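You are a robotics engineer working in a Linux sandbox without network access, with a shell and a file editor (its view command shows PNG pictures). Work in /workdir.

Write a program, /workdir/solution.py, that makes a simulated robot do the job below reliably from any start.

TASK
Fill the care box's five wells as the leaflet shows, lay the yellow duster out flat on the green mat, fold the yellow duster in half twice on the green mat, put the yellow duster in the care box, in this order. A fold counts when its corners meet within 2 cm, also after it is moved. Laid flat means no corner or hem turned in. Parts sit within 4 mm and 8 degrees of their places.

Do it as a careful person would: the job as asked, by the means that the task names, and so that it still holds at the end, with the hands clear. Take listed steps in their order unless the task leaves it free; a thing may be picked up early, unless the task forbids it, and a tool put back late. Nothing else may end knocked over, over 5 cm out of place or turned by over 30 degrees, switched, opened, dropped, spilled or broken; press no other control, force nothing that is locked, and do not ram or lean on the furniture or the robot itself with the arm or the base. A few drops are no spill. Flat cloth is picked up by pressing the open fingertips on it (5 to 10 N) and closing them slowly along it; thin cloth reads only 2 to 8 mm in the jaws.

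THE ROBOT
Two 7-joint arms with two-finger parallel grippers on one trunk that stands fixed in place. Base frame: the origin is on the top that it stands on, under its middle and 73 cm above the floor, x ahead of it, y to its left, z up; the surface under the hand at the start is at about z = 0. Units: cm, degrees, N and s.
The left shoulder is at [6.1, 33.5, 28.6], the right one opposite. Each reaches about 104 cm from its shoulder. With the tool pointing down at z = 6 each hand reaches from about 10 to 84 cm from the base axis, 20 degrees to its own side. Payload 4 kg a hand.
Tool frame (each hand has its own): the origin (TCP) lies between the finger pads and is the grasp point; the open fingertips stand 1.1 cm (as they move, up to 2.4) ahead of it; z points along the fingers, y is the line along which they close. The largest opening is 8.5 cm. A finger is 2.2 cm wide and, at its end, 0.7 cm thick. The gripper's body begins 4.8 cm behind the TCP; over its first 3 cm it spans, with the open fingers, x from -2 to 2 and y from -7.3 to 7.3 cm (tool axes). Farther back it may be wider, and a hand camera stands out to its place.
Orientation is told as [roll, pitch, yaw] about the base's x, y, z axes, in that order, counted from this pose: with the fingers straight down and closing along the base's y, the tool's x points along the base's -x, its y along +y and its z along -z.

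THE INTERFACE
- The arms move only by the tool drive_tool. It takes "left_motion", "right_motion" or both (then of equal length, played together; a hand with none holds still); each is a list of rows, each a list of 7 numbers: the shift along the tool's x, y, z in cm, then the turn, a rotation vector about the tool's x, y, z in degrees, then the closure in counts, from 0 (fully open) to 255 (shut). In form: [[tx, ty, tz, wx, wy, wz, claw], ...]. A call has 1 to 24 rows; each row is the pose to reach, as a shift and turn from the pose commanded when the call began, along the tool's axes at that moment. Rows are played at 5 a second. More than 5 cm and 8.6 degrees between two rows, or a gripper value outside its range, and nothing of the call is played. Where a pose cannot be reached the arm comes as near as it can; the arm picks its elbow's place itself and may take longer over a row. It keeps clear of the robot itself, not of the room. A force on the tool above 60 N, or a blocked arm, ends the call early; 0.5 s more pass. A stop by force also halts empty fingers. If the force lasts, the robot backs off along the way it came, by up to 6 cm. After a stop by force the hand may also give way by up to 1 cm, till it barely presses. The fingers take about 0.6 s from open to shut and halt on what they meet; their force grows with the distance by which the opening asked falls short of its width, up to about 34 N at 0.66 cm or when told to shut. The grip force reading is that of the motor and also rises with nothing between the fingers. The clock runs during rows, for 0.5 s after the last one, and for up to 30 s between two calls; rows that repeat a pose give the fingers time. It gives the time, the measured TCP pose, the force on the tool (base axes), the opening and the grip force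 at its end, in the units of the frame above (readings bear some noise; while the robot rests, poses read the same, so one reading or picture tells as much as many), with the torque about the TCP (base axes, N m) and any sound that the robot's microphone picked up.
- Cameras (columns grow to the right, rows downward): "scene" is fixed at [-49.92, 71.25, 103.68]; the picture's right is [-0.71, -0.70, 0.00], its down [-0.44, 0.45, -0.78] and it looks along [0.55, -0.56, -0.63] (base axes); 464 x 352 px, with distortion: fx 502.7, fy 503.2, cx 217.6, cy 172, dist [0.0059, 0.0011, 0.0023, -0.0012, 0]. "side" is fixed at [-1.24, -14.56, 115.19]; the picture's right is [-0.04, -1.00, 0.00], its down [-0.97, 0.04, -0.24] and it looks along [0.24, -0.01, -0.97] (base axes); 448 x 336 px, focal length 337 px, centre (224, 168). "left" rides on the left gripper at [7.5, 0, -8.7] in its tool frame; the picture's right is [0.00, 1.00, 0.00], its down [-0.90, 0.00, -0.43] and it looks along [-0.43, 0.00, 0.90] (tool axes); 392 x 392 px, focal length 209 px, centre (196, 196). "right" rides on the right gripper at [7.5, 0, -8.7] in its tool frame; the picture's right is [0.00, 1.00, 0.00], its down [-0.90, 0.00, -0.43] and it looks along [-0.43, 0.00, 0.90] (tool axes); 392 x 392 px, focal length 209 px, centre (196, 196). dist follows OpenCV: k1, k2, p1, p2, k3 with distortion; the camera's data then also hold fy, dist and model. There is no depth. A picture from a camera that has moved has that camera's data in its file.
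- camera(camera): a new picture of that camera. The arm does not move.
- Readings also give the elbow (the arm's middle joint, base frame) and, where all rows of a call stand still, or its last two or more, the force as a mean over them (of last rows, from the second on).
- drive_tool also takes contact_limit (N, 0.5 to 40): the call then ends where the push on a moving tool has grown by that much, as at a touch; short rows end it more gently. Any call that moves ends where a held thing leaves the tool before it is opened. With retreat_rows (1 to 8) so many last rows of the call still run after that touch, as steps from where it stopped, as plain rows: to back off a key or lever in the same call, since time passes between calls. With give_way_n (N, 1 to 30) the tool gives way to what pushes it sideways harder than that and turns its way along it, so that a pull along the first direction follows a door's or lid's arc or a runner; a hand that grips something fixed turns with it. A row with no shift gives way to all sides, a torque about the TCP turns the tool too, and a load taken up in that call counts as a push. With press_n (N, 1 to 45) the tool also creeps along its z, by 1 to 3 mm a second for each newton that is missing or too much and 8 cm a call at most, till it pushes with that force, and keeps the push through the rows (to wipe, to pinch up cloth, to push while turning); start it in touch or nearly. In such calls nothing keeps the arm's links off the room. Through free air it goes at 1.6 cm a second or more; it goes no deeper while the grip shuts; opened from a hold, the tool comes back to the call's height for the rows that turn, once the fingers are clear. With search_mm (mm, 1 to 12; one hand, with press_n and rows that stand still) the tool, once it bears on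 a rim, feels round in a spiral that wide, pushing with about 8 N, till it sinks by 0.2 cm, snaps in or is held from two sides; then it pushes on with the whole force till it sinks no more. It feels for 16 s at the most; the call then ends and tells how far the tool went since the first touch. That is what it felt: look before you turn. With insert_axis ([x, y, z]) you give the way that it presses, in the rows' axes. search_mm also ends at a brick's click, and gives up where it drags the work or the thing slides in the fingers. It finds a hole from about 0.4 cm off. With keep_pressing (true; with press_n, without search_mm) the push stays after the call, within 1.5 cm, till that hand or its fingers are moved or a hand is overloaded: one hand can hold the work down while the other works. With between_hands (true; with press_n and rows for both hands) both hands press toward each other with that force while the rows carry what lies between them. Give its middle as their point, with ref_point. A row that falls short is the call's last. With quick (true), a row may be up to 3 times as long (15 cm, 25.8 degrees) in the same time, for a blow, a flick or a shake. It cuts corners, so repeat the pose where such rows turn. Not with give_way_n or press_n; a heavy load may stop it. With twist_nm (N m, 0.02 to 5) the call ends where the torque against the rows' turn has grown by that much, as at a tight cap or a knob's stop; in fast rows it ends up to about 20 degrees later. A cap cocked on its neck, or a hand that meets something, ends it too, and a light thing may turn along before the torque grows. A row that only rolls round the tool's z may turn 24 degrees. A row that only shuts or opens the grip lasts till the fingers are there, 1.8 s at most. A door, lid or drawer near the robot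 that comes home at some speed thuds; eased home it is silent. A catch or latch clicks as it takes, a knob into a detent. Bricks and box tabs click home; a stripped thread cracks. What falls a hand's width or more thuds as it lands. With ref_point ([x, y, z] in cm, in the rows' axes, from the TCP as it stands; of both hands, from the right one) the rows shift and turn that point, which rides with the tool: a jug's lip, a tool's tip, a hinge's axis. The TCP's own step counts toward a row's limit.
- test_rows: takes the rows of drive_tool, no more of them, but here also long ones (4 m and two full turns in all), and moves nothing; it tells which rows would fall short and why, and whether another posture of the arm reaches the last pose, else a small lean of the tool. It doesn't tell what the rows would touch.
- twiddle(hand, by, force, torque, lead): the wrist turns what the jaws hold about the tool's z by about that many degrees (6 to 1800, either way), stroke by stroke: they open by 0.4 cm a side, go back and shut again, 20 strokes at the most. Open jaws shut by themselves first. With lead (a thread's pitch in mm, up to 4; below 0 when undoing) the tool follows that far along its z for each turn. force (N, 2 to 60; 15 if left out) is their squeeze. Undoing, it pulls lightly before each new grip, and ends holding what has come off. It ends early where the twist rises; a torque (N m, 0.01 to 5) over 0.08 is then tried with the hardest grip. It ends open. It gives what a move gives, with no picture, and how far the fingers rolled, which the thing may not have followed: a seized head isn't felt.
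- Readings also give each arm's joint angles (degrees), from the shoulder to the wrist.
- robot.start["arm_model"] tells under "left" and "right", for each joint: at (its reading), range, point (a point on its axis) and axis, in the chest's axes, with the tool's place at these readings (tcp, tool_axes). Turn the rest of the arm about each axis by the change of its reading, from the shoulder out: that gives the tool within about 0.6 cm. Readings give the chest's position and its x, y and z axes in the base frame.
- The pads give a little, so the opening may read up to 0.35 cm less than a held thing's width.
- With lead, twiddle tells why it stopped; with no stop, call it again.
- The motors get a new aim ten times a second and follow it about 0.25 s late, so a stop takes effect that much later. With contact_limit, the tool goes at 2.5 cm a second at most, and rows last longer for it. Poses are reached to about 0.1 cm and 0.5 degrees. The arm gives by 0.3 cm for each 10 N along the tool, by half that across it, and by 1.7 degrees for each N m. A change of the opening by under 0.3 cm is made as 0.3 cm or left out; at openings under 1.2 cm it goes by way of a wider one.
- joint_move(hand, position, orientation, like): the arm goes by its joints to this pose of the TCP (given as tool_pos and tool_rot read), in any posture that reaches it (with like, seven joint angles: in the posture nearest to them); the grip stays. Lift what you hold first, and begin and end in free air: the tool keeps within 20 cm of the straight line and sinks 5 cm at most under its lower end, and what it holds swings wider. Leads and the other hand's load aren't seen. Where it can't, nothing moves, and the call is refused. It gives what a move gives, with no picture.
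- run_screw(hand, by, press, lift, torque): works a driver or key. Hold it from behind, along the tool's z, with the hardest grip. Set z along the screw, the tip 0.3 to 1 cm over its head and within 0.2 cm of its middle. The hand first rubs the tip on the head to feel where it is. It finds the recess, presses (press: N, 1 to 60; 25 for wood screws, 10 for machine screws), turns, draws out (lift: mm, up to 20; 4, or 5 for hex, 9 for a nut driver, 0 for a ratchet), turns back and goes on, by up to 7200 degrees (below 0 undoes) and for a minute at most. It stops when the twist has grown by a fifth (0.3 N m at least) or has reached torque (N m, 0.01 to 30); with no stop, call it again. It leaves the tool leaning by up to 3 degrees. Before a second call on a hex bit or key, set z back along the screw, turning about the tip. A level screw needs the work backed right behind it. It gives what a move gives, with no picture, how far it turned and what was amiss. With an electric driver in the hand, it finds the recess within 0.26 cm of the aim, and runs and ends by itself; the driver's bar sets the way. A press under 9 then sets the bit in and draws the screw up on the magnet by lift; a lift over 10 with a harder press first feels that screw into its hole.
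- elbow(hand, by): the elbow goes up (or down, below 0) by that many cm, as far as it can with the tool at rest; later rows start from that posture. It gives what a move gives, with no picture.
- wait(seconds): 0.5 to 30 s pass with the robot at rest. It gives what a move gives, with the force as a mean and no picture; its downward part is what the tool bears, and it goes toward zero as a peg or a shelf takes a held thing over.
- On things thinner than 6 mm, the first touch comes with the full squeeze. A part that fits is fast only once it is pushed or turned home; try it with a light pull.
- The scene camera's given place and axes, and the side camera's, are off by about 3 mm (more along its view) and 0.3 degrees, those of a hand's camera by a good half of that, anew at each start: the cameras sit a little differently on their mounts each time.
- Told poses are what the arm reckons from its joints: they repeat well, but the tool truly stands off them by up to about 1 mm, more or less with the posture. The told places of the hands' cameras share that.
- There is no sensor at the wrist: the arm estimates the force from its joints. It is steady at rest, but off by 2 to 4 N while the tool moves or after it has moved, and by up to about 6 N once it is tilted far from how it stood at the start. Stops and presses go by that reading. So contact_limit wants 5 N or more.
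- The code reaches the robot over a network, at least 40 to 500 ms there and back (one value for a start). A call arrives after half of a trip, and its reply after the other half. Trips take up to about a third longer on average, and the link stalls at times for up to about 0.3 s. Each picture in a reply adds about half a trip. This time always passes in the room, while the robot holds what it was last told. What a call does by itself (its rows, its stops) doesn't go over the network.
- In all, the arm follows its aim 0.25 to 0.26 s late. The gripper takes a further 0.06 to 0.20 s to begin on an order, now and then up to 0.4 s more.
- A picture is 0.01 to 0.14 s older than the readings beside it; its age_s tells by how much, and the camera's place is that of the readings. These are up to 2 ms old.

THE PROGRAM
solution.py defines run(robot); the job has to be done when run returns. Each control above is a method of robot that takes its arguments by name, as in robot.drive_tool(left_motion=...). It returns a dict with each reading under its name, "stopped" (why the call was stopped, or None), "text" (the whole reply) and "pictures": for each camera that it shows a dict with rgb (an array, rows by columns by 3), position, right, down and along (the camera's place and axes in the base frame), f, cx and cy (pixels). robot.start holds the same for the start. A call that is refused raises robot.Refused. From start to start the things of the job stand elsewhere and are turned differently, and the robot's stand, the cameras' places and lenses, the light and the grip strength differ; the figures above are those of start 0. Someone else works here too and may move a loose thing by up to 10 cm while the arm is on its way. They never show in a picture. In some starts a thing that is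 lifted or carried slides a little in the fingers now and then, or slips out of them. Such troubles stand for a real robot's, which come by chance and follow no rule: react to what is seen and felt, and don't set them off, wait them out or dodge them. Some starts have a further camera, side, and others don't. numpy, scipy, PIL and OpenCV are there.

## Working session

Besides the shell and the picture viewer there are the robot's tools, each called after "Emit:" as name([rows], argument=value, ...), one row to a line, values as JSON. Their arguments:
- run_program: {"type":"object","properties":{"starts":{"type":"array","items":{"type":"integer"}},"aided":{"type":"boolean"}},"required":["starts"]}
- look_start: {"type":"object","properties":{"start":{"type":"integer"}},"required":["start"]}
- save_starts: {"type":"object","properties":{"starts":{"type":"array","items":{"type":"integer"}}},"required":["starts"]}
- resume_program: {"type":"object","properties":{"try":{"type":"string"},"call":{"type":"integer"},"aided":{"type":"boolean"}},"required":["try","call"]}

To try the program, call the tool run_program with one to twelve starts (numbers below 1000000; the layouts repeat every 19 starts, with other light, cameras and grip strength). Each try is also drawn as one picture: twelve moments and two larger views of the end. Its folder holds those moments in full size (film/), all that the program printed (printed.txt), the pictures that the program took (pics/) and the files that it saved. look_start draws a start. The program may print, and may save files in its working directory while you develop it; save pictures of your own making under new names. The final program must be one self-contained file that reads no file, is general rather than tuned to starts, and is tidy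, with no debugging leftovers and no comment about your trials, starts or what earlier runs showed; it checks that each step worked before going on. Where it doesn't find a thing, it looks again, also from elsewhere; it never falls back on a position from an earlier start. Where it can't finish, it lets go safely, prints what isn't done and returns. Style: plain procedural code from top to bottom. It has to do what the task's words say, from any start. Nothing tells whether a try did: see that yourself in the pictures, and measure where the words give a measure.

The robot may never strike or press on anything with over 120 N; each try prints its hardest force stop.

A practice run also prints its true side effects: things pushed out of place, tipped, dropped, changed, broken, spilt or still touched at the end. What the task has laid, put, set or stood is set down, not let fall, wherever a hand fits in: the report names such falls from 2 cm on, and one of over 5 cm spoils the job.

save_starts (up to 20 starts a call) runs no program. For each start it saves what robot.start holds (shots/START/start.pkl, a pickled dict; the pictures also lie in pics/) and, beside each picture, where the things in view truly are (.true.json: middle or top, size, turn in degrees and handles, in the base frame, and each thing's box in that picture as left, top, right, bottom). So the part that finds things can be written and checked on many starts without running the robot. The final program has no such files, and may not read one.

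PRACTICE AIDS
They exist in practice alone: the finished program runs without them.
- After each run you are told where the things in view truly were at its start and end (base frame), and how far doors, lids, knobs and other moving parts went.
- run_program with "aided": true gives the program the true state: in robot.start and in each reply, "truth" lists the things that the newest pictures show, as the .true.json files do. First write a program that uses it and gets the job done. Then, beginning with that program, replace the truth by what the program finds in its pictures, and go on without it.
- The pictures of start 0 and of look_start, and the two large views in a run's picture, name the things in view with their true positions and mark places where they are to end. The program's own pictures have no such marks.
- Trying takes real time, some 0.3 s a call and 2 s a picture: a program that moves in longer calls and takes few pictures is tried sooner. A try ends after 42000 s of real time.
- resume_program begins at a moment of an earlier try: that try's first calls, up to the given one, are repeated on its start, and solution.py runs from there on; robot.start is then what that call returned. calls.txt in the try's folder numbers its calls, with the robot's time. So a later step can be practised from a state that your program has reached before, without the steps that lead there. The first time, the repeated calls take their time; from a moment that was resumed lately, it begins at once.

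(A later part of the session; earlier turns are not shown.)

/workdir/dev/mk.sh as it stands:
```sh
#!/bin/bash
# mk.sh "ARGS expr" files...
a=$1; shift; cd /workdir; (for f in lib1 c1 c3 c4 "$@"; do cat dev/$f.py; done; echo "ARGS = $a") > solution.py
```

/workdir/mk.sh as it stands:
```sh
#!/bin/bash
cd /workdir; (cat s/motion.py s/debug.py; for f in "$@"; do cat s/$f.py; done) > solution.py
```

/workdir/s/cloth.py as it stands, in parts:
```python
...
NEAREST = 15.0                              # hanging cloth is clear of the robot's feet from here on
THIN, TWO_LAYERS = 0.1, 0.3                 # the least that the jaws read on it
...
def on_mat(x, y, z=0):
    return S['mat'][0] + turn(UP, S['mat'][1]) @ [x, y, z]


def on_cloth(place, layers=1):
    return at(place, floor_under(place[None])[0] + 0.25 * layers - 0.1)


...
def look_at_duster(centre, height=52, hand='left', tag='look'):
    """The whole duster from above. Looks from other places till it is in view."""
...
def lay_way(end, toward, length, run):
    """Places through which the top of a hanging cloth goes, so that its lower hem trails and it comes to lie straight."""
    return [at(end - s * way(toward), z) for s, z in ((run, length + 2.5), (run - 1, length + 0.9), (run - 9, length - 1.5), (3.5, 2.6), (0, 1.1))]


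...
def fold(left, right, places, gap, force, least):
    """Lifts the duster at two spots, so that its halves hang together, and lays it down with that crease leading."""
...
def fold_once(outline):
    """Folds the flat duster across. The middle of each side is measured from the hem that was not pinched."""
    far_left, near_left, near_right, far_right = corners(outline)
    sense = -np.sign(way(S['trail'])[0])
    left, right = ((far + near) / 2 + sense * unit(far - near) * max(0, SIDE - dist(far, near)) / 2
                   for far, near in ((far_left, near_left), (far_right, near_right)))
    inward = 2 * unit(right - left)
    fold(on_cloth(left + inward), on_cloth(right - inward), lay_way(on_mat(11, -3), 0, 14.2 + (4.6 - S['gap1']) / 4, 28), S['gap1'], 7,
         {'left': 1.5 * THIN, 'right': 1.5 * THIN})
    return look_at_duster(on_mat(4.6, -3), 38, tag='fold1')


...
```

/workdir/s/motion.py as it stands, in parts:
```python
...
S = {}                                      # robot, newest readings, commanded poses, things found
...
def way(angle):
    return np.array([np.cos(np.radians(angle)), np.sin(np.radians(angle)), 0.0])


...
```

```bash
cd /workdir; python - <<'E'
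import re
s=open('s/cloth.py').read()
old="""    fold(on_cloth(left + inward), on_cloth(right - inward), lay_way(on_mat(11, -3), 0, 14.2 + (4.6 - S['gap1']) / 4, 28), S['gap1'], 7,
         {'left': 1.5 * THIN, 'right': 1.5 * THIN})
    return look_at_duster(on_mat(4.6, -3), 38, tag='fold1')
"""
new="""    end = on_mat(max(11, NEAREST + 34 - S['mat'][0][0]), -3)
    fold(on_cloth(left + inward), on_cloth(right - inward), lay_way(end, 0, 14.2 + (4.6 - S['gap1']) / 4, 28), S['gap1'], 7,
         {'left': 1.5 * THIN, 'right': 1.5 * THIN})
    return look_at_duster(end - 6.4 * way(0), 38, tag='fold1')
"""
assert old in s
open('s/cloth.py','w').write(s.replace(old,new))
E
./mk.sh vision places models parts cloth main; cat dev/mock4.py; python dev/mock4.py; cat /tmp/m3/log.txt | cut -c1-170
```

```text
# folds and stow on ideal outlines
exec(open('/workdir/dev/mock3.py').read().split("if __name__=='__main__':\n    os.makedirs('/tmp/m3'")[0])
os.makedirs('/tmp/m3',exist_ok=True); os.chdir('/tmp/m3'); os.system('rm -f log.txt')
seen=set()
for n in range(19):
    r=setup(n)
    if tuple(S['mat'][0]) in seen: continue
    seen.add(tuple(S['mat'][0])); log('====',n,S['mat'][0]); S.update(trail=0,gap1=3)
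    r.cloth=frame(on_mat(4.6,-3),0,15.6,31.2,.4,.25); o=fold_once(frame(on_mat(0,0),4,31,31,0,.25))['outline']
    r.cloth=frame(on_mat(4.6,-10),0,15.6,15.6,.4,.25); o=fold_again(o)['outline']
    r.cloth=frame(in_box([3.1,0,0]),0,15.6,15.6,1.4,.25); stow(o)
[ 18.5|   0|6] ==== 0 [39.5  8.5  0. ]
[ 18.5|   0|6] GRIPS [38.46 21.96  0.35] [40.34 -4.97  0.35] cost 8 spin -4 (94, 0) (94, 0)
[ 36.5|   1|11] pinched [0.2, 0.2] [0.2, 0.2] gap 3.0 F 7
[ 57.0|   1|19] area 486 sides, cuts [31.2 15.6 31.2 15.6] [0.3 0.2 0.3 0.3]
[ 57.0|   1|19] GRIPS [49.6  5.5  0.6] [38.3  5.5  0.9] cost 22 spin 0 (0, 0) (-180, -16)
[ 80.6|   1|25] pinched [0.2, 0.2] [0.2, 0.2] gap 3.0 F 18
[ 89.6|   1|29] LAG right [37.65  5.5   5.37] [-0.19  0.    0.66]
[ 89.6|   1|29] pinched [0.2] [0.2] gap 3.0 F 23
[ 98.4|   1|33] LAG right [37.65  5.5   5.36] [-0.23  0.    0.81]
[ 98.4|   1|33] pinched [0.2] [0.2] gap 3.0 F 28
[122.1|   1|41] area 235 sides, cuts [15.3 15.4 15.4 15.4] [0.2 0.4 0.3 0.2]
[122.1|   1|41] GRIPS [44.   -7.54  0.85] cost 0 spin 0 (0, 0)
[131.0|   1|46] pinched [0.2] [0.2] gap 4.6 F 14
[138.3|   1|51] area 255 sides, cuts [16. 16. 16. 16.] [0.3 0.3 0.4 0.3]
[ 18.5|   1|57] ==== 1 [39.5 13.5  0. ]
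[ 18.5|   1|57] GRIPS [38.46 26.96  0.35] [40.34  0.03  0.35] cost 7 spin -4 (94, 0) (94, 0)
[ 36.5|   1|62] pinched [0.2, 0.2] [0.2, 0.2] gap 3.0 F 7
[ 57.0|   2|70] area 486 sides, cuts [31.2 15.6 31.2 15.6] [0.3 0.2 0.3 0.3]
[ 57.0|   2|70] GRIPS [49.6 10.5  0.6] [38.3 10.5  0.9] cost 22 spin 0 (0, 0) (-180, -16)
[ 80.6|   2|76] pinched [0.2, 0.2] [0.2, 0.2] gap 3.0 F 18
[ 89.6|   2|80] LAG right [37.65 10.5   5.37] [-0.19  0.    0.66]
[ 89.6|   2|80] pinched [0.2] [0.2] gap 3.0 F 23
[ 98.4|   2|84] LAG right [37.65 10.5   5.36] [-0.23  0.    0.81]
[ 98.4|   2|84] pinched [0.2] [0.2] gap 3.0 F 28
[121.9|   2|92] area 235 sides, cuts [15.3 15.4 15.4 15.4] [0.2 0.4 0.3 0.2]
[121.9|   2|92] GRIPS [43.99 -2.55  0.85] cost 0 spin 0 (0, 0)
[130.8|   2|97] pinched [0.2] [0.2] gap 4.6 F 14
[138.1|   2|102] area 255 sides, cuts [16. 16. 16. 16.] [0.3 0.3 0.4 0.3]
[ 18.7|   2|108] ==== 2 [39.5 23.5  0. ]
[ 18.7|   2|108] GRIPS [38.46 36.96  0.35] [40.34 10.03  0.35] cost 5 spin -4 (94, 0) (94, 0)
[ 36.7|   2|113] pinched [0.2, 0.2] [0.2, 0.2] gap 3.0 F 7
[ 57.2|   2|121] area 486 sides, cuts [31.2 15.6 31.2 15.6] [0.3 0.3 0.3 0.3]
[ 57.2|   3|121] GRIPS [49.6  20.5   0.75] [38.3  20.5   0.75] cost 22 spin 0 (0, -8) (-180, -8)
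[ 80.8|   3|127] pinched [0.2, 0.2] [0.2, 0.2] gap 3.0 F 18
[ 89.8|   3|131] LAG right [37.98 20.5   5.28] [-0.1   0.    0.68]
[ 89.8|   3|131] pinched [0.2] [0.2] gap 3.0 F 23
[ 98.6|   3|135] LAG right [37.97 20.5   5.28] [-0.11  0.    0.83]
[ 98.6|   3|135] pinched [0.2] [0.2] gap 3.0 F 28
[121.5|   3|143] area 236 sides, cuts [15.3 15.4 15.4 15.4] [0.2 0.3 0.3 0.2]
[121.5|   3|143] GRIPS [43.99  7.43  0.85] cost 0 spin 0 (0, 0)
[130.4|   3|148] pinched [0.2] [0.2] gap 4.6 F 14
[137.7|   3|153] area 255 sides, cuts [16. 16. 16. 16.] [0.3 0.4 0.4 0.3]
[ 19.1|   3|165] ==== 4 [39.5 33.5  0. ]
[ 19.1|   3|165] GRIPS [38.46 46.96  0.35] [40.34 20.03  0.35] cost 5 spin -4 (94, 0) (94, 0)
[ 37.5|   3|170] pinched [0.2, 0.2] [0.2, 0.2] gap 3.0 F 7
[ 58.0|   4|178] area 486 sides, cuts [31.2 15.6 31.2 15.6] [0.3 0.2 0.3 0.3]
[ 58.0|   4|178] GRIPS [49.6 30.5  0.6] [38.3  30.5   0.75] cost 31 spin 0 (0, 0) (-180, -8)
[ 81.6|   4|184] pinched [0.2, 0.2] [0.2, 0.2] gap 3.0 F 18
[ 90.6|   4|188] LAG right [37.98 30.5   5.28] [-0.1   0.    0.68]
[ 90.6|   4|188] pinched [0.2] [0.2] gap 3.0 F 23
[ 99.4|   4|192] LAG right [37.97 30.5   5.28] [-0.11  0.    0.83]
[ 99.4|   4|192] pinched [0.2] [0.2] gap 3.0 F 28
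[122.7|   4|200] area 236 sides, cuts [15.3 15.4 15.4 15.4] [0.2 0.3 0.3 0.2]
[122.7|   4|200] GRIPS [43.99 17.43  0.85] cost 0 spin 0 (0, 0)
[131.6|   4|205] pinched [0.2] [0.2] gap 4.6 F 14
[138.9|   4|210] area 255 sides, cuts [16. 16. 16. 16.] [0.3 0.4 0.4 0.3]
[ 18.9|   5|240] ==== 9 [34.5 28.5  0. ]
[ 18.9|   5|240] GRIPS [33.46 41.96  0.35] [35.34 15.03  0.35] cost 5 spin -4 (94, 0) (94, 0)
[ 36.9|   5|245] pinched [0.2, 0.2] [0.2, 0.2] gap 3.0 F 7
[ 57.0|   5|253] area 480 sides, cuts [31.2 15.4 31.2 15.4] [0.3 0.2 0.2 0.3]
[ 57.0|   5|253] GRIPS [44.5 25.5  0.9] [33.4 25.5  0.6] cost 26 spin 0 (0, -16) (180, 0)
[ 80.6|   5|259] pinched [0.2, 0.2] [0.2, 0.2] gap 3.0 F 18
[ 89.6|   5|263] LAG right [33.4  25.5   5.15] [0.   0.   0.69]
[ 89.6|   5|263] pinched [0.2] [0.2] gap 3.0 F 23
[ 98.4|   5|267] LAG right [33.4  25.5   5.15] [0.   0.   0.84]
[ 98.4|   5|267] pinched [0.2] [0.2] gap 3.0 F 28
[121.5|   5|275] area 235 sides, cuts [15.2 15.4 15.4 15.4] [0.2 0.4 0.3 0.2]
[121.5|   5|275] GRIPS [38.99 12.46  0.85] cost 0 spin 0 (0, 0)
[130.4|   5|280] pinched [0.2] [0.2] gap 4.6 F 14
[137.7|   5|285] area 255 sides, cuts [16. 16. 16. 16.] [0.3 0.3 0.4 0.3]
[ 18.5|   6|309] ==== 13 [34.5 18.5  0. ]
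[ 18.5|   6|309] GRIPS [33.46 31.96  0.35] [35.34  5.03  0.35] cost 6 spin -4 (94, 0) (94, 0)
[ 36.5|   6|314] pinched [0.2, 0.2] [0.2, 0.2] gap 3.0 F 7
[ 56.6|   7|322] area 480 sides, cuts [31.2 15.4 31.2 15.4] [0.3 0.2 0.2 0.3]
[ 56.6|   7|322] GRIPS [44.5 15.5  0.6] [33.4 15.5  0.9] cost 23 spin 0 (0, 0) (180, -16)
[ 80.2|   7|328] pinched [0.2, 0.2] [0.2, 0.2] gap 3.0 F 18
[ 89.2|   7|332] LAG right [32.75 15.5   5.37] [-0.19  0.    0.66]
[ 89.2|   7|332] pinched [0.2] [0.2] gap 3.0 F 23
[ 98.0|   7|336] LAG right [32.75 15.5   5.36] [-0.23  0.    0.81]
[ 98.0|   7|336] pinched [0.2] [0.2] gap 3.0 F 28
[121.1|   7|344] area 236 sides, cuts [15.3 15.4 15.4 15.4] [0.2 0.4 0.3 0.2]
[121.1|   7|344] GRIPS [38.99  2.45  0.85] cost 0 spin 0 (0, 0)
[130.0|   7|349] pinched [0.2] [0.2] gap 4.6 F 14
[137.3|   7|354] area 255 sides, cuts [16. 16. 16. 16.] [0.3 0.3 0.4 0.3]
[ 18.5|   8|378] ==== 17 [39.5 18.5  0. ]
[ 18.5|   8|378] GRIPS [38.46 31.96  0.35] [40.34  5.03  0.35] cost 6 spin -4 (94, 0) (94, 0)
[ 36.5|   8|383] pinched [0.2, 0.2] [0.2, 0.2] gap 3.0 F 7
[ 57.0|   8|391] area 486 sides, cuts [31.2 15.6 31.2 15.6] [0.3 0.2 0.3 0.3]
[ 57.0|   8|391] GRIPS [49.6  15.5   0.75] [38.3  15.5   0.75] cost 22 spin 0 (0, -8) (-180, -8)
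[ 80.6|   8|397] pinched [0.2, 0.2] [0.2, 0.2] gap 3.0 F 18
[ 89.6|   8|401] LAG right [37.98 15.5   5.28] [-0.1   0.    0.68]
[ 89.6|   8|401] pinched [0.2] [0.2] gap 3.0 F 23
[ 98.4|   8|405] LAG right [37.97 15.5   5.28] [-0.11  0.    0.83]
[ 98.4|   8|405] pinched [0.2] [0.2] gap 3.0 F 28
[121.3|   8|413] area 235 sides, cuts [15.3 15.4 15.4 15.4] [0.2 0.4 0.3 0.2]
[121.3|   8|413] GRIPS [44.    2.45  0.85] cost 0 spin 0 (0, 0)
[130.2|   8|418] pinched [0.2] [0.2] gap 4.6 F 14
[137.5|   8|423] area 255 sides, cuts [16. 16. 16. 16.] [0.3 0.4 0.4 0.3]
```

Emit:
run_program(starts=[19,20,21,22,23,24,25,26,28,30,32,36], aided=true)

```text
start 19: the program ran to its end; ended at 1307 s after 641 calls; force stops 0; side effects: none; picture: runs/032_start19/film.png
truly, at the start (base frame, cm): oak oil bottle middle [14.6, -15.5, 5.3], turned 42.0 degrees; beeswax jar middle [5.4, -23.9, 2.4], turned 27.0 degrees; green touch-up pot middle [17.6, -32.7, 2.8], turned -34.0 degrees; blue touch-up pot middle [14.8, -26.2, 2.8], turned -96.0 degrees; cork block middle [22.6, -16.7, 3.5], turned 106.0 degrees; yellow duster middle [39.3, 41.0, 1.8], its own corners [[46.7, 43.2, 0.1], [38.9, 39.1, 1.3], [25.6, 41.4, 0.1], [42.0, 50.7, 0.1]], 30% lying open; green mat top [39.5, 8.5, 0.2], turned -90.0 degrees; care box top [44.1, -28.5, 0.8], turned -90.0 degrees; care leaflet middle [65.4, -34.0, 13.3], turned -90.0 degrees; care box middle [41.0, -28.5, 1.8], turned -90.0 degrees
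truly, at the end (base frame, cm): oak oil bottle middle [31.0, -19.3, 6.1], turned 58.0 degrees; beeswax jar middle [31.2, -24.3, 3.2], turned -48.0 degrees; green touch-up pot middle [31.0, -29.5, 3.6], turned -95.0 degrees; blue touch-up pot middle [31.0, -34.1, 3.6], turned -50.0 degrees; cork block middle [31.0, -38.4, 4.3], turned -90.0 degrees; yellow duster middle [45.4, -28.0, 1.4], its own corners [[35.8, -22.9, 1.4], [42.5, -17.3, 1.0], [43.0, -17.1, 2.1], [36.8, -22.5, 1.1]], 28% lying open; green mat top [39.5, 8.5, 0.2], turned -90.0 degrees; care box top [44.2, -28.5, 0.8], turned -90.0 degrees; care box middle [41.1, -28.5, 1.8], turned -90.0 degrees; care leaflet middle [65.4, -34.0, 13.3], turned -90.0 degrees
Not done: put it in the box (the duster does not stay folded).

start 20: the program ran to its end; ended at 465 s after 215 calls; force stops 0; side effects: none; picture: runs/032_start20/film.png
truly, at the start (base frame, cm): oak oil bottle middle [6.6, -23.9, 5.3], turned -45.0 degrees; beeswax jar middle [13.6, -23.2, 2.4], turned -16.0 degrees; green touch-up pot middle [10.3, -12.3, 2.8], turned -127.0 degrees; blue touch-up pot middle [21.2, -28.5, 2.8], turned -79.0 degrees; cork block middle [22.1, -17.3, 3.5], turned -139.0 degrees; yellow duster middle [32.5, 42.0, 1.8], its own corners [[41.5, 45.8, 0.1], [32.3, 39.0, 0.1], [19.2, 40.4, 0.1], [35.4, 51.7, 0.1]], 33% lying open; green mat top [39.5, 13.5, 0.2], turned -90.0 degrees; care box top [44.1, -23.5, 0.8], turned -90.0 degrees; care leaflet middle [65.4, -29.0, 13.3], turned -90.0 degrees; care box middle [41.0, -23.5, 1.8], turned -90.0 degrees
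truly, at the end (base frame, cm): oak oil bottle middle [31.0, -14.4, 6.1], turned -44.0 degrees; beeswax jar middle [30.9, -19.5, 3.2], turned -1.0 degrees; green touch-up pot middle [30.8, -24.6, 3.6], turned 98.0 degrees; blue touch-up pot middle [30.9, -29.2, 3.6], turned -125.0 degrees; cork block middle [30.9, -33.3, 4.3], turned -89.0 degrees; yellow duster middle [44.2, -23.0, 1.3], its own corners [[37.7, -13.9, 1.4], [36.0, -16.8, 1.1], [37.1, -15.2, 0.9], [39.0, -14.1, 1.0]], 27% lying open; green mat top [39.5, 13.5, 0.2], turned -90.0 degrees; care box top [44.1, -23.5, 0.8], turned -90.0 degrees; care box middle [41.0, -23.5, 1.8], turned -90.0 degrees; care leaflet middle [65.4, -29.0, 13.3], turned -90.0 degrees

start 21: the program ran to its end; ended at 1412 s after 577 calls; force stops 0; side effects: none; picture: runs/032_start21/film.png
truly, at the start (base frame, cm): oak oil bottle middle [4.2, -15.2, 5.3], turned 3.0 degrees; beeswax jar middle [20.5, -6.7, 2.4], turned -96.0 degrees; green touch-up pot middle [11.3, 6.7, 2.8], turned -121.0 degrees; blue touch-up pot middle [10.2, -4.6, 2.8], turned 34.0 degrees; cork block middle [19.7, -15.2, 3.5], turned -5.0 degrees; yellow duster middle [36.1, 59.7, 1.5], its own corners [[44.3, 60.2, 0.1], [35.4, 55.1, 0.1], [23.4, 60.8, 0.1], [39.6, 67.0, -4.5]], 32% lying open; green mat top [39.5, 23.5, 0.2], turned -90.0 degrees; care box top [44.1, -13.5, 0.8], turned -90.0 degrees; care box middle [41.0, -13.5, 1.8], turned -90.0 degrees; care leaflet middle [65.4, -19.0, 13.3], turned -90.0 degrees
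truly, at the end (base frame, cm): oak oil bottle middle [30.8, -4.3, 6.1], turned 32.0 degrees; beeswax jar middle [30.9, -9.5, 3.2], turned -142.0 degrees; green touch-up pot middle [30.8, -14.6, 3.6], turned -162.0 degrees; blue touch-up pot middle [30.9, -19.2, 3.6], turned -22.0 degrees; cork block middle [30.9, -23.3, 4.3], turned 91.0 degrees; yellow duster middle [46.4, 14.1, 0.9], its own corners [[36.6, 21.4, 0.3], [46.1, 25.0, 0.4], [46.0, 24.7, 0.3], [36.0, 17.0, 0.3]], 31% lying open; green mat top [39.5, 23.5, 0.2], turned -90.0 degrees; care box top [44.1, -13.5, 0.8], turned -90.0 degrees; care box middle [41.0, -13.5, 1.8], turned -90.0 degrees; care leaflet middle [65.4, -19.0, 13.3], turned -90.0 degrees
Not done: fold it twice, put it in the box (the duster does not stay folded).

start 22: the program ran to its end; ended at 846 s after 413 calls; force stops 0; side effects: none; picture: runs/032_start22/film.png
truly, at the start (base frame, cm): oak oil bottle middle [14.6, -27.8, 5.3], turned -8.0 degrees; beeswax jar middle [27.3, -42.5, 2.4], turned 67.0 degrees; green touch-up pot middle [13.8, 6.9, 2.8], turned -33.0 degrees; blue touch-up pot middle [17.2, -8.5, 2.8], turned 113.0 degrees; cork block middle [16.9, -20.5, 3.5], turned -62.0 degrees; yellow duster middle [32.2, 60.8, 1.7], its own corners [[40.7, 66.2, 0.1], [33.2, 57.6, 0.2], [18.7, 56.3, 0.1], [33.5, 67.2, -4.9]], 30% lying open; green mat top [39.5, 23.5, 0.2], turned -90.0 degrees; care box top [44.1, -13.5, 0.8], turned -90.0 degrees; care box middle [41.0, -13.5, 1.8], turned -90.0 degrees; care leaflet middle [65.4, -19.0, 13.3], turned -90.0 degrees
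truly, at the end (base frame, cm): oak oil bottle middle [30.9, -4.4, 6.1], turned -129.0 degrees; beeswax jar middle [31.0, -9.4, 3.2], turned 143.0 degrees; green touch-up pot middle [30.9, -14.8, 3.6], turned -58.0 degrees; blue touch-up pot middle [30.9, -19.1, 3.6], turned 77.0 degrees; cork block middle [30.8, -23.3, 4.3], turned -90.0 degrees; yellow duster middle [44.0, -14.6, 1.3], its own corners [[36.7, -6.9, 2.0], [37.2, -7.1, 0.9], [37.7, -6.8, 1.1], [37.2, -6.4, 1.4]], 26% lying open; green mat top [39.5, 23.5, 0.2], turned -90.0 degrees; care box top [44.1, -13.5, 0.8], turned -90.0 degrees; care box middle [41.0, -13.5, 1.8], turned -90.0 degrees; care leaflet middle [65.4, -19.0, 13.3], turned -90.0 degrees

start 23: the program ran to its end; ended at 1631 s after 674 calls; force stops 0; side effects: none; picture: runs/032_start23/film.png
truly, at the start (base frame, cm): oak oil bottle middle [8.3, -6.4, 5.3], turned -131.0 degrees; beeswax jar middle [24.4, -23.1, 2.4], turned 80.0 degrees; green touch-up pot middle [20.0, 1.1, 2.8], turned -134.0 degrees; blue touch-up pot middle [14.3, -14.5, 2.8], turned -64.0 degrees; cork block middle [8.1, 13.3, 3.5], turned -71.0 degrees; yellow duster middle [31.9, 61.7, 1.8], its own corners [[38.9, 64.1, 0.1], [30.9, 62.0, 0.1], [19.3, 60.1, 0.1], [34.8, 71.3, 0.1]], 30% lying open; green mat top [39.5, 33.5, 0.2], turned -90.0 degrees; care box top [44.1, -3.5, 0.8], turned -90.0 degrees; care box middle [41.0, -3.5, 1.8], turned -90.0 degrees; care leaflet middle [65.4, -9.0, 13.3], turned -90.0 degrees
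truly, at the end (base frame, cm): oak oil bottle middle [30.9, 5.7, 6.1], turned -160.0 degrees; beeswax jar middle [31.0, 0.6, 3.2], turned 94.0 degrees; green touch-up pot middle [30.8, -4.6, 3.6], turned -132.0 degrees; blue touch-up pot middle [30.9, -9.1, 3.6], turned 177.0 degrees; cork block middle [30.9, -13.2, 4.3], turned 90.0 degrees; yellow duster middle [43.4, -4.5, 1.4], its own corners [[35.3, 2.3, 1.0], [36.5, 2.9, 1.0], [35.0, 2.6, 1.6], [35.7, -0.3, 2.6]], 26% lying open; green mat top [39.5, 33.5, 0.2], turned -90.0 degrees; care box top [44.1, -3.5, 0.8], turned -90.0 degrees; care box middle [41.0, -3.5, 1.8], turned -90.0 degrees; care leaflet middle [65.4, -9.0, 13.3], turned -90.0 degrees

start 24: the program ran to its end; ended at 1637 s after 666 calls; force stops 0; side effects: none; picture: runs/032_start24/film.png
truly, at the start (base frame, cm): oak oil bottle middle [23.9, -24.1, 5.3], turned 55.0 degrees; beeswax jar middle [20.0, 6.2, 2.4], turned -49.0 degrees; green touch-up pot middle [22.3, -9.0, 2.8], turned 164.0 degrees; blue touch-up pot middle [11.6, -13.8, 2.8], turned 58.0 degrees; cork block middle [15.7, -24.3, 3.5], turned -144.0 degrees; yellow duster middle [37.6, 67.8, 1.8], its own corners [[46.4, 68.7, 0.1], [36.5, 67.8, 0.3], [23.8, 70.0, 0.1], [43.3, 73.4, 0.1]], 29% lying open; green mat top [39.5, 33.5, 0.2], turned -90.0 degrees; care box top [44.1, -3.5, 0.8], turned -90.0 degrees; care box middle [41.0, -3.5, 1.8], turned -90.0 degrees; care leaflet middle [65.4, -9.0, 13.3], turned -90.0 degrees
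truly, at the end (base frame, cm): oak oil bottle middle [30.9, 5.7, 6.1], turned 101.0 degrees; beeswax jar middle [30.9, 0.4, 3.2], turned -4.0 degrees; green touch-up pot middle [30.8, -4.8, 3.6], turned 164.0 degrees; blue touch-up pot middle [30.9, -9.2, 3.6], turned -76.0 degrees; cork block middle [30.9, -13.2, 4.3], turned -90.0 degrees; yellow duster middle [44.0, -3.6, 1.3], its own corners [[37.2, 3.8, 0.9], [37.7, 2.7, 2.4], [37.3, 5.2, 0.9], [37.7, 5.2, 0.9]], 27% lying open; green mat top [39.5, 33.5, 0.2], turned -90.0 degrees; care box top [44.1, -3.5, 0.8], turned -90.0 degrees; care box middle [41.0, -3.5, 1.8], turned -90.0 degrees; care leaflet middle [65.4, -9.0, 13.3], turned -90.0 degrees

start 25: the program ran to its end; ended at 769 s after 370 calls; force stops 0; side effects: none; picture: runs/032_start25/film.png
truly, at the start (base frame, cm): oak oil bottle middle [22.8, -27.4, 5.3], turned -136.0 degrees; beeswax jar middle [5.6, -11.6, 2.4], turned 79.0 degrees; green touch-up pot middle [1.1, -20.2, 2.8], turned 138.0 degrees; blue touch-up pot middle [39.3, -42.7, 2.8], turned 47.0 degrees; cork block middle [9.5, 2.5, 3.5], turned -35.0 degrees; yellow duster middle [27.6, 51.5, 1.4], its own corners [[35.0, 56.0, 0.1], [27.0, 50.6, 0.4], [15.2, 47.2, 0.1], [29.0, 56.9, -5.9]], 30% lying open; green mat top [39.5, 13.5, 0.2], turned -90.0 degrees; care box top [44.1, -23.5, 0.8], turned -90.0 degrees; care box middle [41.0, -23.5, 1.8], turned -90.0 degrees; care leaflet middle [65.4, -29.0, 13.3], turned -90.0 degrees
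truly, at the end (base frame, cm): oak oil bottle middle [30.9, -14.3, 6.1], turned -75.0 degrees; beeswax jar middle [31.0, -19.5, 3.2], turned 34.0 degrees; green touch-up pot middle [31.0, -24.7, 3.6], turned 32.0 degrees; blue touch-up pot middle [30.8, -29.2, 3.6], turned 121.0 degrees; cork block middle [30.8, -33.2, 4.3], turned 91.0 degrees; yellow duster middle [43.7, -23.5, 1.4], its own corners [[35.0, -16.9, 0.9], [36.9, -16.2, 1.0], [36.0, -16.5, 1.1], [34.5, -18.9, 1.0]], 27% lying open; green mat top [39.5, 13.5, 0.2], turned -90.0 degrees; care box top [44.1, -23.5, 0.8], turned -90.0 degrees; care box middle [41.0, -23.5, 1.8], turned -90.0 degrees; care leaflet middle [65.4, -29.0, 13.3], turned -90.0 degrees

start 26: the program ran to its end; ended at 476 s after 273 calls; force stops 0; side effects: none; picture: runs/032_start26/film.png
truly, at the start (base frame, cm): oak oil bottle middle [13.2, -15.5, 5.3], turned -144.0 degrees; beeswax jar middle [20.5, -39.7, 2.4], turned -94.0 degrees; green touch-up pot middle [22.1, -25.7, 2.8], turned -173.0 degrees; blue touch-up pot middle [19.7, -11.7, 2.8], turned 8.0 degrees; cork block middle [36.1, -39.4, 3.5], turned -93.0 degrees; yellow duster middle [33.1, 50.7, 1.7], its own corners [[40.7, 51.5, 0.1], [32.2, 49.3, 1.0], [19.3, 51.5, 0.1], [38.0, 54.9, 1.2]], 27% lying open; green mat top [39.5, 13.5, 0.2], turned -90.0 degrees; care box top [44.1, -23.5, 0.8], turned -90.0 degrees; care box middle [41.0, -23.5, 1.8], turned -90.0 degrees; care leaflet middle [65.4, -29.0, 13.3], turned -90.0 degrees
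truly, at the end (base frame, cm): oak oil bottle middle [30.8, -14.4, 6.1], turned -144.0 degrees; beeswax jar middle [31.1, -19.4, 3.2], turned -33.0 degrees; green touch-up pot middle [30.9, -24.6, 3.6], turned 111.0 degrees; blue touch-up pot middle [30.8, -29.2, 3.6], turned -115.0 degrees; cork block middle [30.9, -33.3, 4.3], turned -89.0 degrees; yellow duster middle [43.7, -24.6, 1.2], its own corners [[35.2, -17.8, 1.5], [35.5, -18.2, 1.6], [35.8, -17.7, 0.9], [36.0, -17.6, 1.1]], 26% lying open; green mat top [39.5, 13.5, 0.2], turned -90.0 degrees; care box top [44.1, -23.5, 0.8], turned -90.0 degrees; care box middle [41.0, -23.5, 1.8], turned -90.0 degrees; care leaflet middle [65.4, -29.0, 13.3], turned -90.0 degrees

start 28: the program ran to its end; ended at 184 s after 112 calls; force stops 0; side effects: none; picture: runs/032_start28/film.png
truly, at the start (base frame, cm): oak oil bottle middle [6.3, -22.3, 5.3], turned -80.0 degrees; beeswax jar middle [11.0, -4.2, 2.4], turned -41.0 degrees; green touch-up pot middle [10.7, 20.4, 2.8], turned -115.0 degrees; blue touch-up pot middle [14.9, -25.3, 2.8], turned 19.0 degrees; cork block middle [10.5, 5.3, 3.5], turned -165.0 degrees; yellow duster middle [27.6, 65.2, 1.4], its own corners [[35.3, 69.5, 0.1], [26.4, 64.6, 0.1], [16.4, 64.1, 0.1], [29.7, 72.5, -4.5]], 32% lying open; green mat top [34.5, 28.5, 0.2], turned -90.0 degrees; care box top [39.1, -8.5, 0.8], turned -90.0 degrees; care box middle [36.0, -8.5, 1.8], turned -90.0 degrees; care leaflet middle [60.4, -14.0, 13.3], turned -90.0 degrees
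truly, at the end (base frame, cm): oak oil bottle middle [26.0, 0.4, 6.1], turned 146.0 degrees; beeswax jar middle [25.9, -4.5, 3.2], turned 5.0 degrees; green touch-up pot middle [25.8, -9.8, 3.6], turned -10.0 degrees; blue touch-up pot middle [14.9, -25.3, 2.8], turned 19.0 degrees; cork block middle [10.5, 5.3, 3.5], turned -165.0 degrees; yellow duster middle [27.6, 65.2, 1.4], its own corners [[35.3, 69.5, 0.1], [26.4, 64.6, 0.1], [16.4, 64.1, 0.1], [29.7, 72.5, -4.5]], 32% lying open; green mat top [34.5, 28.5, 0.2], turned -90.0 degrees; care box top [39.1, -8.6, 0.8], turned -90.0 degrees; care box middle [36.0, -8.6, 1.8], turned -90.0 degrees
Not done: fill the wells, lay the duster out flat, fold it twice, put it in the box (no hand can take the blue pot where it is).

start 30: the program ran to its end; ended at 951 s after 458 calls; force stops 0; side effects: none; picture: runs/032_start30/film.png
truly, at the start (base frame, cm): oak oil bottle middle [16.0, -5.2, 5.3], turned 88.0 degrees; beeswax jar middle [9.0, -7.3, 2.4], turned 81.0 degrees; green touch-up pot middle [15.5, -23.0, 2.8], turned 50.0 degrees; blue touch-up pot middle [4.1, 10.0, 2.8], turned -114.0 degrees; cork block middle [7.8, -17.2, 3.5], turned 1.0 degrees; yellow duster middle [21.0, 59.3, 1.7], its own corners [[29.1, 60.4, 0.1], [20.0, 58.9, 0.1], [8.1, 60.8, 0.1], [24.5, 69.8, 0.1]], 31% lying open; green mat top [34.5, 28.5, 0.2], turned -90.0 degrees; care box top [39.1, -8.5, 0.8], turned -90.0 degrees; care box middle [36.0, -8.5, 1.8], turned -90.0 degrees; care leaflet middle [60.4, -14.0, 13.3], turned -90.0 degrees
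truly, at the end (base frame, cm): oak oil bottle middle [25.8, 0.7, 6.1], turned 79.0 degrees; beeswax jar middle [25.9, -4.6, 3.2], turned 97.0 degrees; green touch-up pot middle [25.9, -9.7, 3.6], turned -54.0 degrees; blue touch-up pot middle [25.9, -14.2, 3.6], turned -160.0 degrees; cork block middle [25.8, -18.2, 4.3], turned -90.0 degrees; yellow duster middle [38.8, -10.0, 1.4], its own corners [[30.3, -3.6, 1.0], [31.2, -3.7, 1.0], [31.5, -2.1, 0.9], [31.8, -3.3, 1.4]], 26% lying open; green mat top [34.5, 28.5, 0.2], turned -90.0 degrees; care box top [39.1, -8.5, 0.8], turned -90.0 degrees; care box middle [36.0, -8.5, 1.8], turned -90.0 degrees; care leaflet middle [60.4, -14.0, 13.3], turned -90.0 degrees

start 32: the program ran to its end; ended at 236 s after 154 calls; force stops 0; side effects: none; picture: runs/032_start32/film.png
truly, at the start (base frame, cm): oak oil bottle middle [35.3, -44.0, 5.3], turned -168.0 degrees; beeswax jar middle [4.9, -15.7, 2.4], turned -130.0 degrees; green touch-up pot middle [17.3, -11.8, 2.8], turned 87.0 degrees; blue touch-up pot middle [0.1, -23.7, 2.8], turned 130.0 degrees; cork block middle [17.7, -23.7, 3.5], turned 18.0 degrees; yellow duster middle [29.3, 51.0, 1.7], its own corners [[36.3, 57.5, 0.1], [29.7, 48.1, 0.1], [17.6, 46.9, 0.1], [28.9, 61.1, 0.1]], 31% lying open; green mat top [34.5, 18.5, 0.2], turned -90.0 degrees; care box top [39.1, -18.5, 0.8], turned -90.0 degrees; care leaflet middle [60.4, -24.0, 13.3], turned -90.0 degrees; care box middle [36.0, -18.5, 1.8], turned -90.0 degrees
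truly, at the end (base frame, cm): oak oil bottle middle [26.0, -9.3, 6.1], turned -92.0 degrees; beeswax jar middle [26.0, -14.5, 3.2], turned -174.0 degrees; green touch-up pot middle [25.9, -19.8, 3.6], turned 60.0 degrees; blue touch-up pot middle [4.5, -25.6, 1.7], turned 62.0 degrees; cork block middle [17.7, -23.7, 3.5], turned 18.0 degrees; yellow duster middle [29.3, 51.0, 1.7], its own corners [[36.3, 57.5, 0.1], [29.7, 48.1, 0.1], [17.6, 46.9, 0.1], [28.9, 61.1, 0.1]], 31% lying open; green mat top [34.5, 18.5, 0.2], turned -90.0 degrees; care box top [39.1, -18.5, 0.8], turned -90.0 degrees; care box middle [36.0, -18.5, 1.8], turned -90.0 degrees
Not done: fill the wells, lay the duster out flat, fold it twice, put it in the box (no hand can take the blue pot where it is).

start 36: the program ran to its end; ended at 1526 s after 756 calls; force stops 0; side effects: none; picture: runs/032_start36/film.png
truly, at the start (base frame, cm): oak oil bottle middle [7.0, -8.1, 5.3], turned 6.0 degrees; beeswax jar middle [22.0, -36.8, 2.4], turned -178.0 degrees; green touch-up pot middle [0.6, -24.5, 2.8], turned -6.0 degrees; blue touch-up pot middle [11.0, 6.1, 2.8], turned 116.0 degrees; cork block middle [18.5, -16.0, 3.5], turned -6.0 degrees; yellow duster middle [31.4, 52.7, 1.6], its own corners [[38.8, 55.0, 0.1], [31.0, 49.7, 0.1], [16.8, 51.7, 0.1], [34.5, 62.8, -0.2]], 31% lying open; green mat top [39.5, 18.5, 0.2], turned -90.0 degrees; care box top [44.1, -18.5, 0.8], turned -90.0 degrees; care box middle [41.0, -18.5, 1.8], turned -90.0 degrees; care leaflet middle [65.4, -24.0, 13.3], turned -90.0 degrees
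truly, at the end (base frame, cm): oak oil bottle middle [30.9, -9.3, 6.1], turned -9.0 degrees; beeswax jar middle [31.0, -14.5, 3.2], turned -134.0 degrees; green touch-up pot middle [30.8, -19.7, 3.6], turned 155.0 degrees; blue touch-up pot middle [30.8, -24.3, 3.6], turned -176.0 degrees; cork block middle [30.9, -28.4, 4.3], turned 90.0 degrees; yellow duster middle [36.3, 16.8, 0.5], its own corners [[50.8, 28.4, 0.3], [22.2, 31.9, 0.4], [21.3, 1.2, 0.7], [51.1, 5.1, 0.3]], 87% lying open; green mat top [39.5, 18.5, 0.2], turned -90.0 degrees; care box top [44.1, -18.5, 0.8], turned -90.0 degrees; care box middle [41.0, -18.5, 1.8], turned -90.0 degrees; care leaflet middle [65.4, -24.0, 13.3], turned -90.0 degrees
Not done: lay the duster out flat, fold it twice, put it in the box (the duster does not come to lie flat).
```

```bash
cd /workdir; cp solution.py dev/sol_032.py; for n in 19 20 21 22 23 24 25 26 28 30 32 36; do echo "== $n"; grep -E "KEY|RESULT|FAILED|DONE" runs/032_start$n/log.txt | cut -c1-120; done
```

```text
== 19
[  0.0|   0|0] KEY 4.6 1
[333.6|1229|195] RESULT flat
[366.0|1477|208] RESULT fold1 [0.5, 5.1, 28.2, 28.4, 31.7, 31.9]
[434.4|2380|235] RESULT fold2 [2.1, 8.4, 10.0, 10.9, 16.6, 17.3]
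[647.7|4014|329] RESULT flat
[676.0|4255|342] RESULT fold1 [0.6, 0.9, 31.2, 31.3, 31.8, 31.9]
[725.1|4956|364] RESULT fold2 [1.0, 1.2, 6.6, 7.5, 7.5, 8.4]
[880.3|6315|439] RESULT flat
[908.9|6512|452] RESULT fold1 [0.9, 1.8, 29.8, 29.9, 31.4, 31.5]
[966.5|7326|474] RESULT fold2 [0.6, 6.0, 6.4, 7.0, 11.9, 12.4]
[1211.2|9059|598] RESULT flat
[1243.5|9342|611] RESULT fold1 [0.8, 1.5, 30.5, 31.2, 31.6, 32.3]
[1289.5|9821|629] RESULT fold2 [0.6, 1.5, 7.3, 7.8, 8.3, 8.8]
[1304.5|9955|639] RESULT stow [1.1, 1.2, 7.7, 8.3, 8.7, 9.3]
[1304.5|9955|639] FAILED the duster does not stay folded
== 20
[  0.0|   0|0] KEY 3.0 1
[375.0|1670|178] RESULT flat
[407.2|1959|191] RESULT fold1 [0.4, 0.7, 31.4, 31.5, 31.7, 31.8]
[447.3|2360|205] RESULT fold2 [0.2, 1.3, 1.4, 1.5, 1.7, 2.0]
[464.1|2510|215] RESULT stow [1.4, 1.5, 2.0, 2.2, 3.4, 4.0]
[464.1|2510|215] DONE
== 21
[  0.0|   0|0] KEY 4.6 -1
[411.0|1832|188] RESULT flat
[442.1|2079|201] RESULT fold1 [0.9, 1.7, 30.5, 30.8, 31.4, 31.7]
[510.9|2907|223] RESULT fold2 [1.6, 1.6, 8.8, 9.0, 9.5, 9.7]
[731.9|4542|317] RESULT flat
[772.5|4898|330] RESULT fold1 [0.2, 0.6, 31.4, 31.6, 31.7, 31.9]
[814.1|5241|344] RESULT fold2 [0.3, 0.3, 0.4, 2.1, 2.2, 2.2]
[833.0|5475|354] RESULT stow [0.3, 1.1, 1.3, 1.3, 1.7, 1.8]
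[1040.2|7208|428] RESULT flat
[1075.0|7457|441] RESULT fold1 [0.4, 1.3, 30.6, 30.9, 31.6, 31.9]
[1145.2|8197|463] RESULT fold2 [0.9, 1.0, 5.2, 5.6, 6.0, 6.4]
[1308.7|9474|540] RESULT flat
[1340.9|9708|553] RESULT fold1 [1.0, 3.1, 30.2, 31.1, 31.7, 32.6]
[1408.1|10409|575] RESULT fold2 [0.3, 4.4, 10.0, 10.2, 12.6, 12.9]
[1408.1|10409|575] FAILED the duster does not stay folded
== 22
[  0.0|   0|0] KEY 3.0 1
[500.6|3047|265] RESULT flat
[531.5|3245|278] RESULT fold1 [2.6, 3.9, 29.0, 31.4, 31.7, 34.0]
[593.2|3684|301] RESULT fold2 [4.7, 10.6, 13.0, 15.7, 17.6, 19.2]
[768.3|5245|376] RESULT flat
[793.8|5456|389] RESULT fold1 [0.6, 0.6, 30.9, 31.2, 31.2, 31.5]
[830.8|5815|403] RESULT fold2 [1.0, 1.2, 1.2, 1.7, 1.9, 2.0]
[845.6|5965|413] RESULT stow [0.6, 0.7, 0.9, 0.9, 1.2, 1.3]
[845.6|5965|413] DONE
== 23
[  0.0|   0|0] KEY 4.6 -1
[502.4|2888|234] RESULT flat
[538.1|3140|247] RESULT fold1 [2.1, 4.0, 29.2, 31.2, 31.3, 33.3]
[588.5|3505|271] RESULT fold2 [4.8, 6.6, 10.3, 13.6, 14.0, 18.3]
[749.1|4633|330] RESULT flat
[784.3|4962|343] RESULT fold1 [0.9, 1.3, 30.6, 31.3, 31.5, 32.2]
[873.7|5981|365] RESULT fold2 [0.9, 2.7, 6.3, 6.8, 7.6, 8.0]
[1117.7|8052|472] RESULT flat
[1151.5|8263|485] RESULT fold1 [0.9, 1.5, 30.9, 31.2, 31.8, 32.2]
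[1222.6|9095|507] RESULT fold2 [0.4, 1.2, 2.3, 2.4, 2.6, 2.8]
[1241.5|9312|517] RESULT stow [0.7, 1.9, 2.3, 3.6, 5.4, 5.9]
[1533.8|11408|637] RESULT flat
[1568.2|11642|650] RESULT fold1 [0.9, 1.7, 30.3, 31.0, 31.5, 32.2]
[1611.4|12178|664] RESULT fold2 [1.1, 1.5, 1.7, 1.9, 2.1, 2.5]
[1630.0|12437|674] RESULT stow [0.7, 1.3, 1.6, 3.1, 3.1, 3.7]
[1630.0|12437|674] DONE
== 24
[  0.0|   0|0] KEY 4.6 1
[1050.4|6649|438] RESULT flat
[1083.4|6930|451] RESULT fold1 [0.9, 1.4, 30.3, 31.1, 31.2, 32.0]
[1166.2|7792|481] RESULT fold2 [1.2, 1.3, 9.6, 9.6, 10.3, 10.4]
[1518.6|10478|617] RESULT flat
[1553.6|10676|630] RESULT fold1 [1.2, 1.7, 30.6, 30.9, 31.4, 31.7]
[1617.6|11180|656] RESULT fold2 [0.8, 1.4, 1.5, 1.7, 1.7, 1.8]
[1636.7|11346|666] RESULT stow [0.4, 1.4, 1.5, 1.9, 2.9, 2.9]
[1636.7|11346|666] DONE
== 25
[  0.0|   0|0] KEY 4.6 1
[388.7|2065|201] RESULT flat
[420.6|2367|214] RESULT fold1 [0.4, 0.4, 31.3, 31.3, 31.3, 31.3]
[497.5|3120|249] RESULT fold2 [0.7, 8.3, 9.8, 9.8, 12.7, 13.1]
[678.5|4403|325] RESULT flat
[704.9|4637|338] RESULT fold1 [0.6, 0.9, 31.2, 31.4, 31.4, 31.6]
[752.8|5029|360] RESULT fold2 [0.7, 1.0, 2.4, 2.6, 2.9, 3.0]
[769.0|5176|370] RESULT stow [1.0, 1.1, 2.0, 2.1, 2.8, 3.6]
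[769.0|5176|370] DONE
== 26
[  0.0|   0|0] KEY 3.0 -1
[398.5|1612|236] RESULT flat
[429.8|1889|249] RESULT fold1 [0.5, 0.5, 31.3, 31.7, 31.7, 32.1]
[460.0|2251|263] RESULT fold2 [0.4, 0.7, 0.9, 1.5, 1.7, 1.8]
[475.6|2440|273] RESULT stow [0.3, 0.5, 0.9, 0.9, 0.9, 0.9]
[475.6|2440|273] DONE
== 28
[  0.0|   0|0] KEY 3.0 -1
[181.2| 519|110] FAILED no hand can take the blue pot where it is
== 30
[  0.0|   0|0] KEY 4.6 -1
[470.2|2711|254] RESULT flat
[497.5|2909|267] RESULT fold1 [0.3, 0.4, 31.7, 31.8, 31.9, 32.0]
[566.3|3426|294] RESULT fold2 [0.7, 2.9, 22.2, 22.4, 24.2, 24.4]
[845.3|5751|413] RESULT flat
[876.5|6022|426] RESULT fold1 [0.4, 0.6, 31.0, 31.3, 31.3, 31.6]
[936.3|6849|448] RESULT fold2 [0.7, 1.0, 1.6, 2.0, 2.0, 2.6]
[951.2|7029|458] RESULT stow [0.8, 0.9, 1.3, 1.6, 1.6, 1.9]
[951.2|7029|458] DONE
== 32
[  0.0|   0|0] KEY 3.0 -1
[232.3| 664|152] FAILED no hand can take the blue pot where it is
== 36
[  0.0|   0|0] KEY 4.6 1
[1524.4|10912|753] FAILED the duster does not come to lie flat
```

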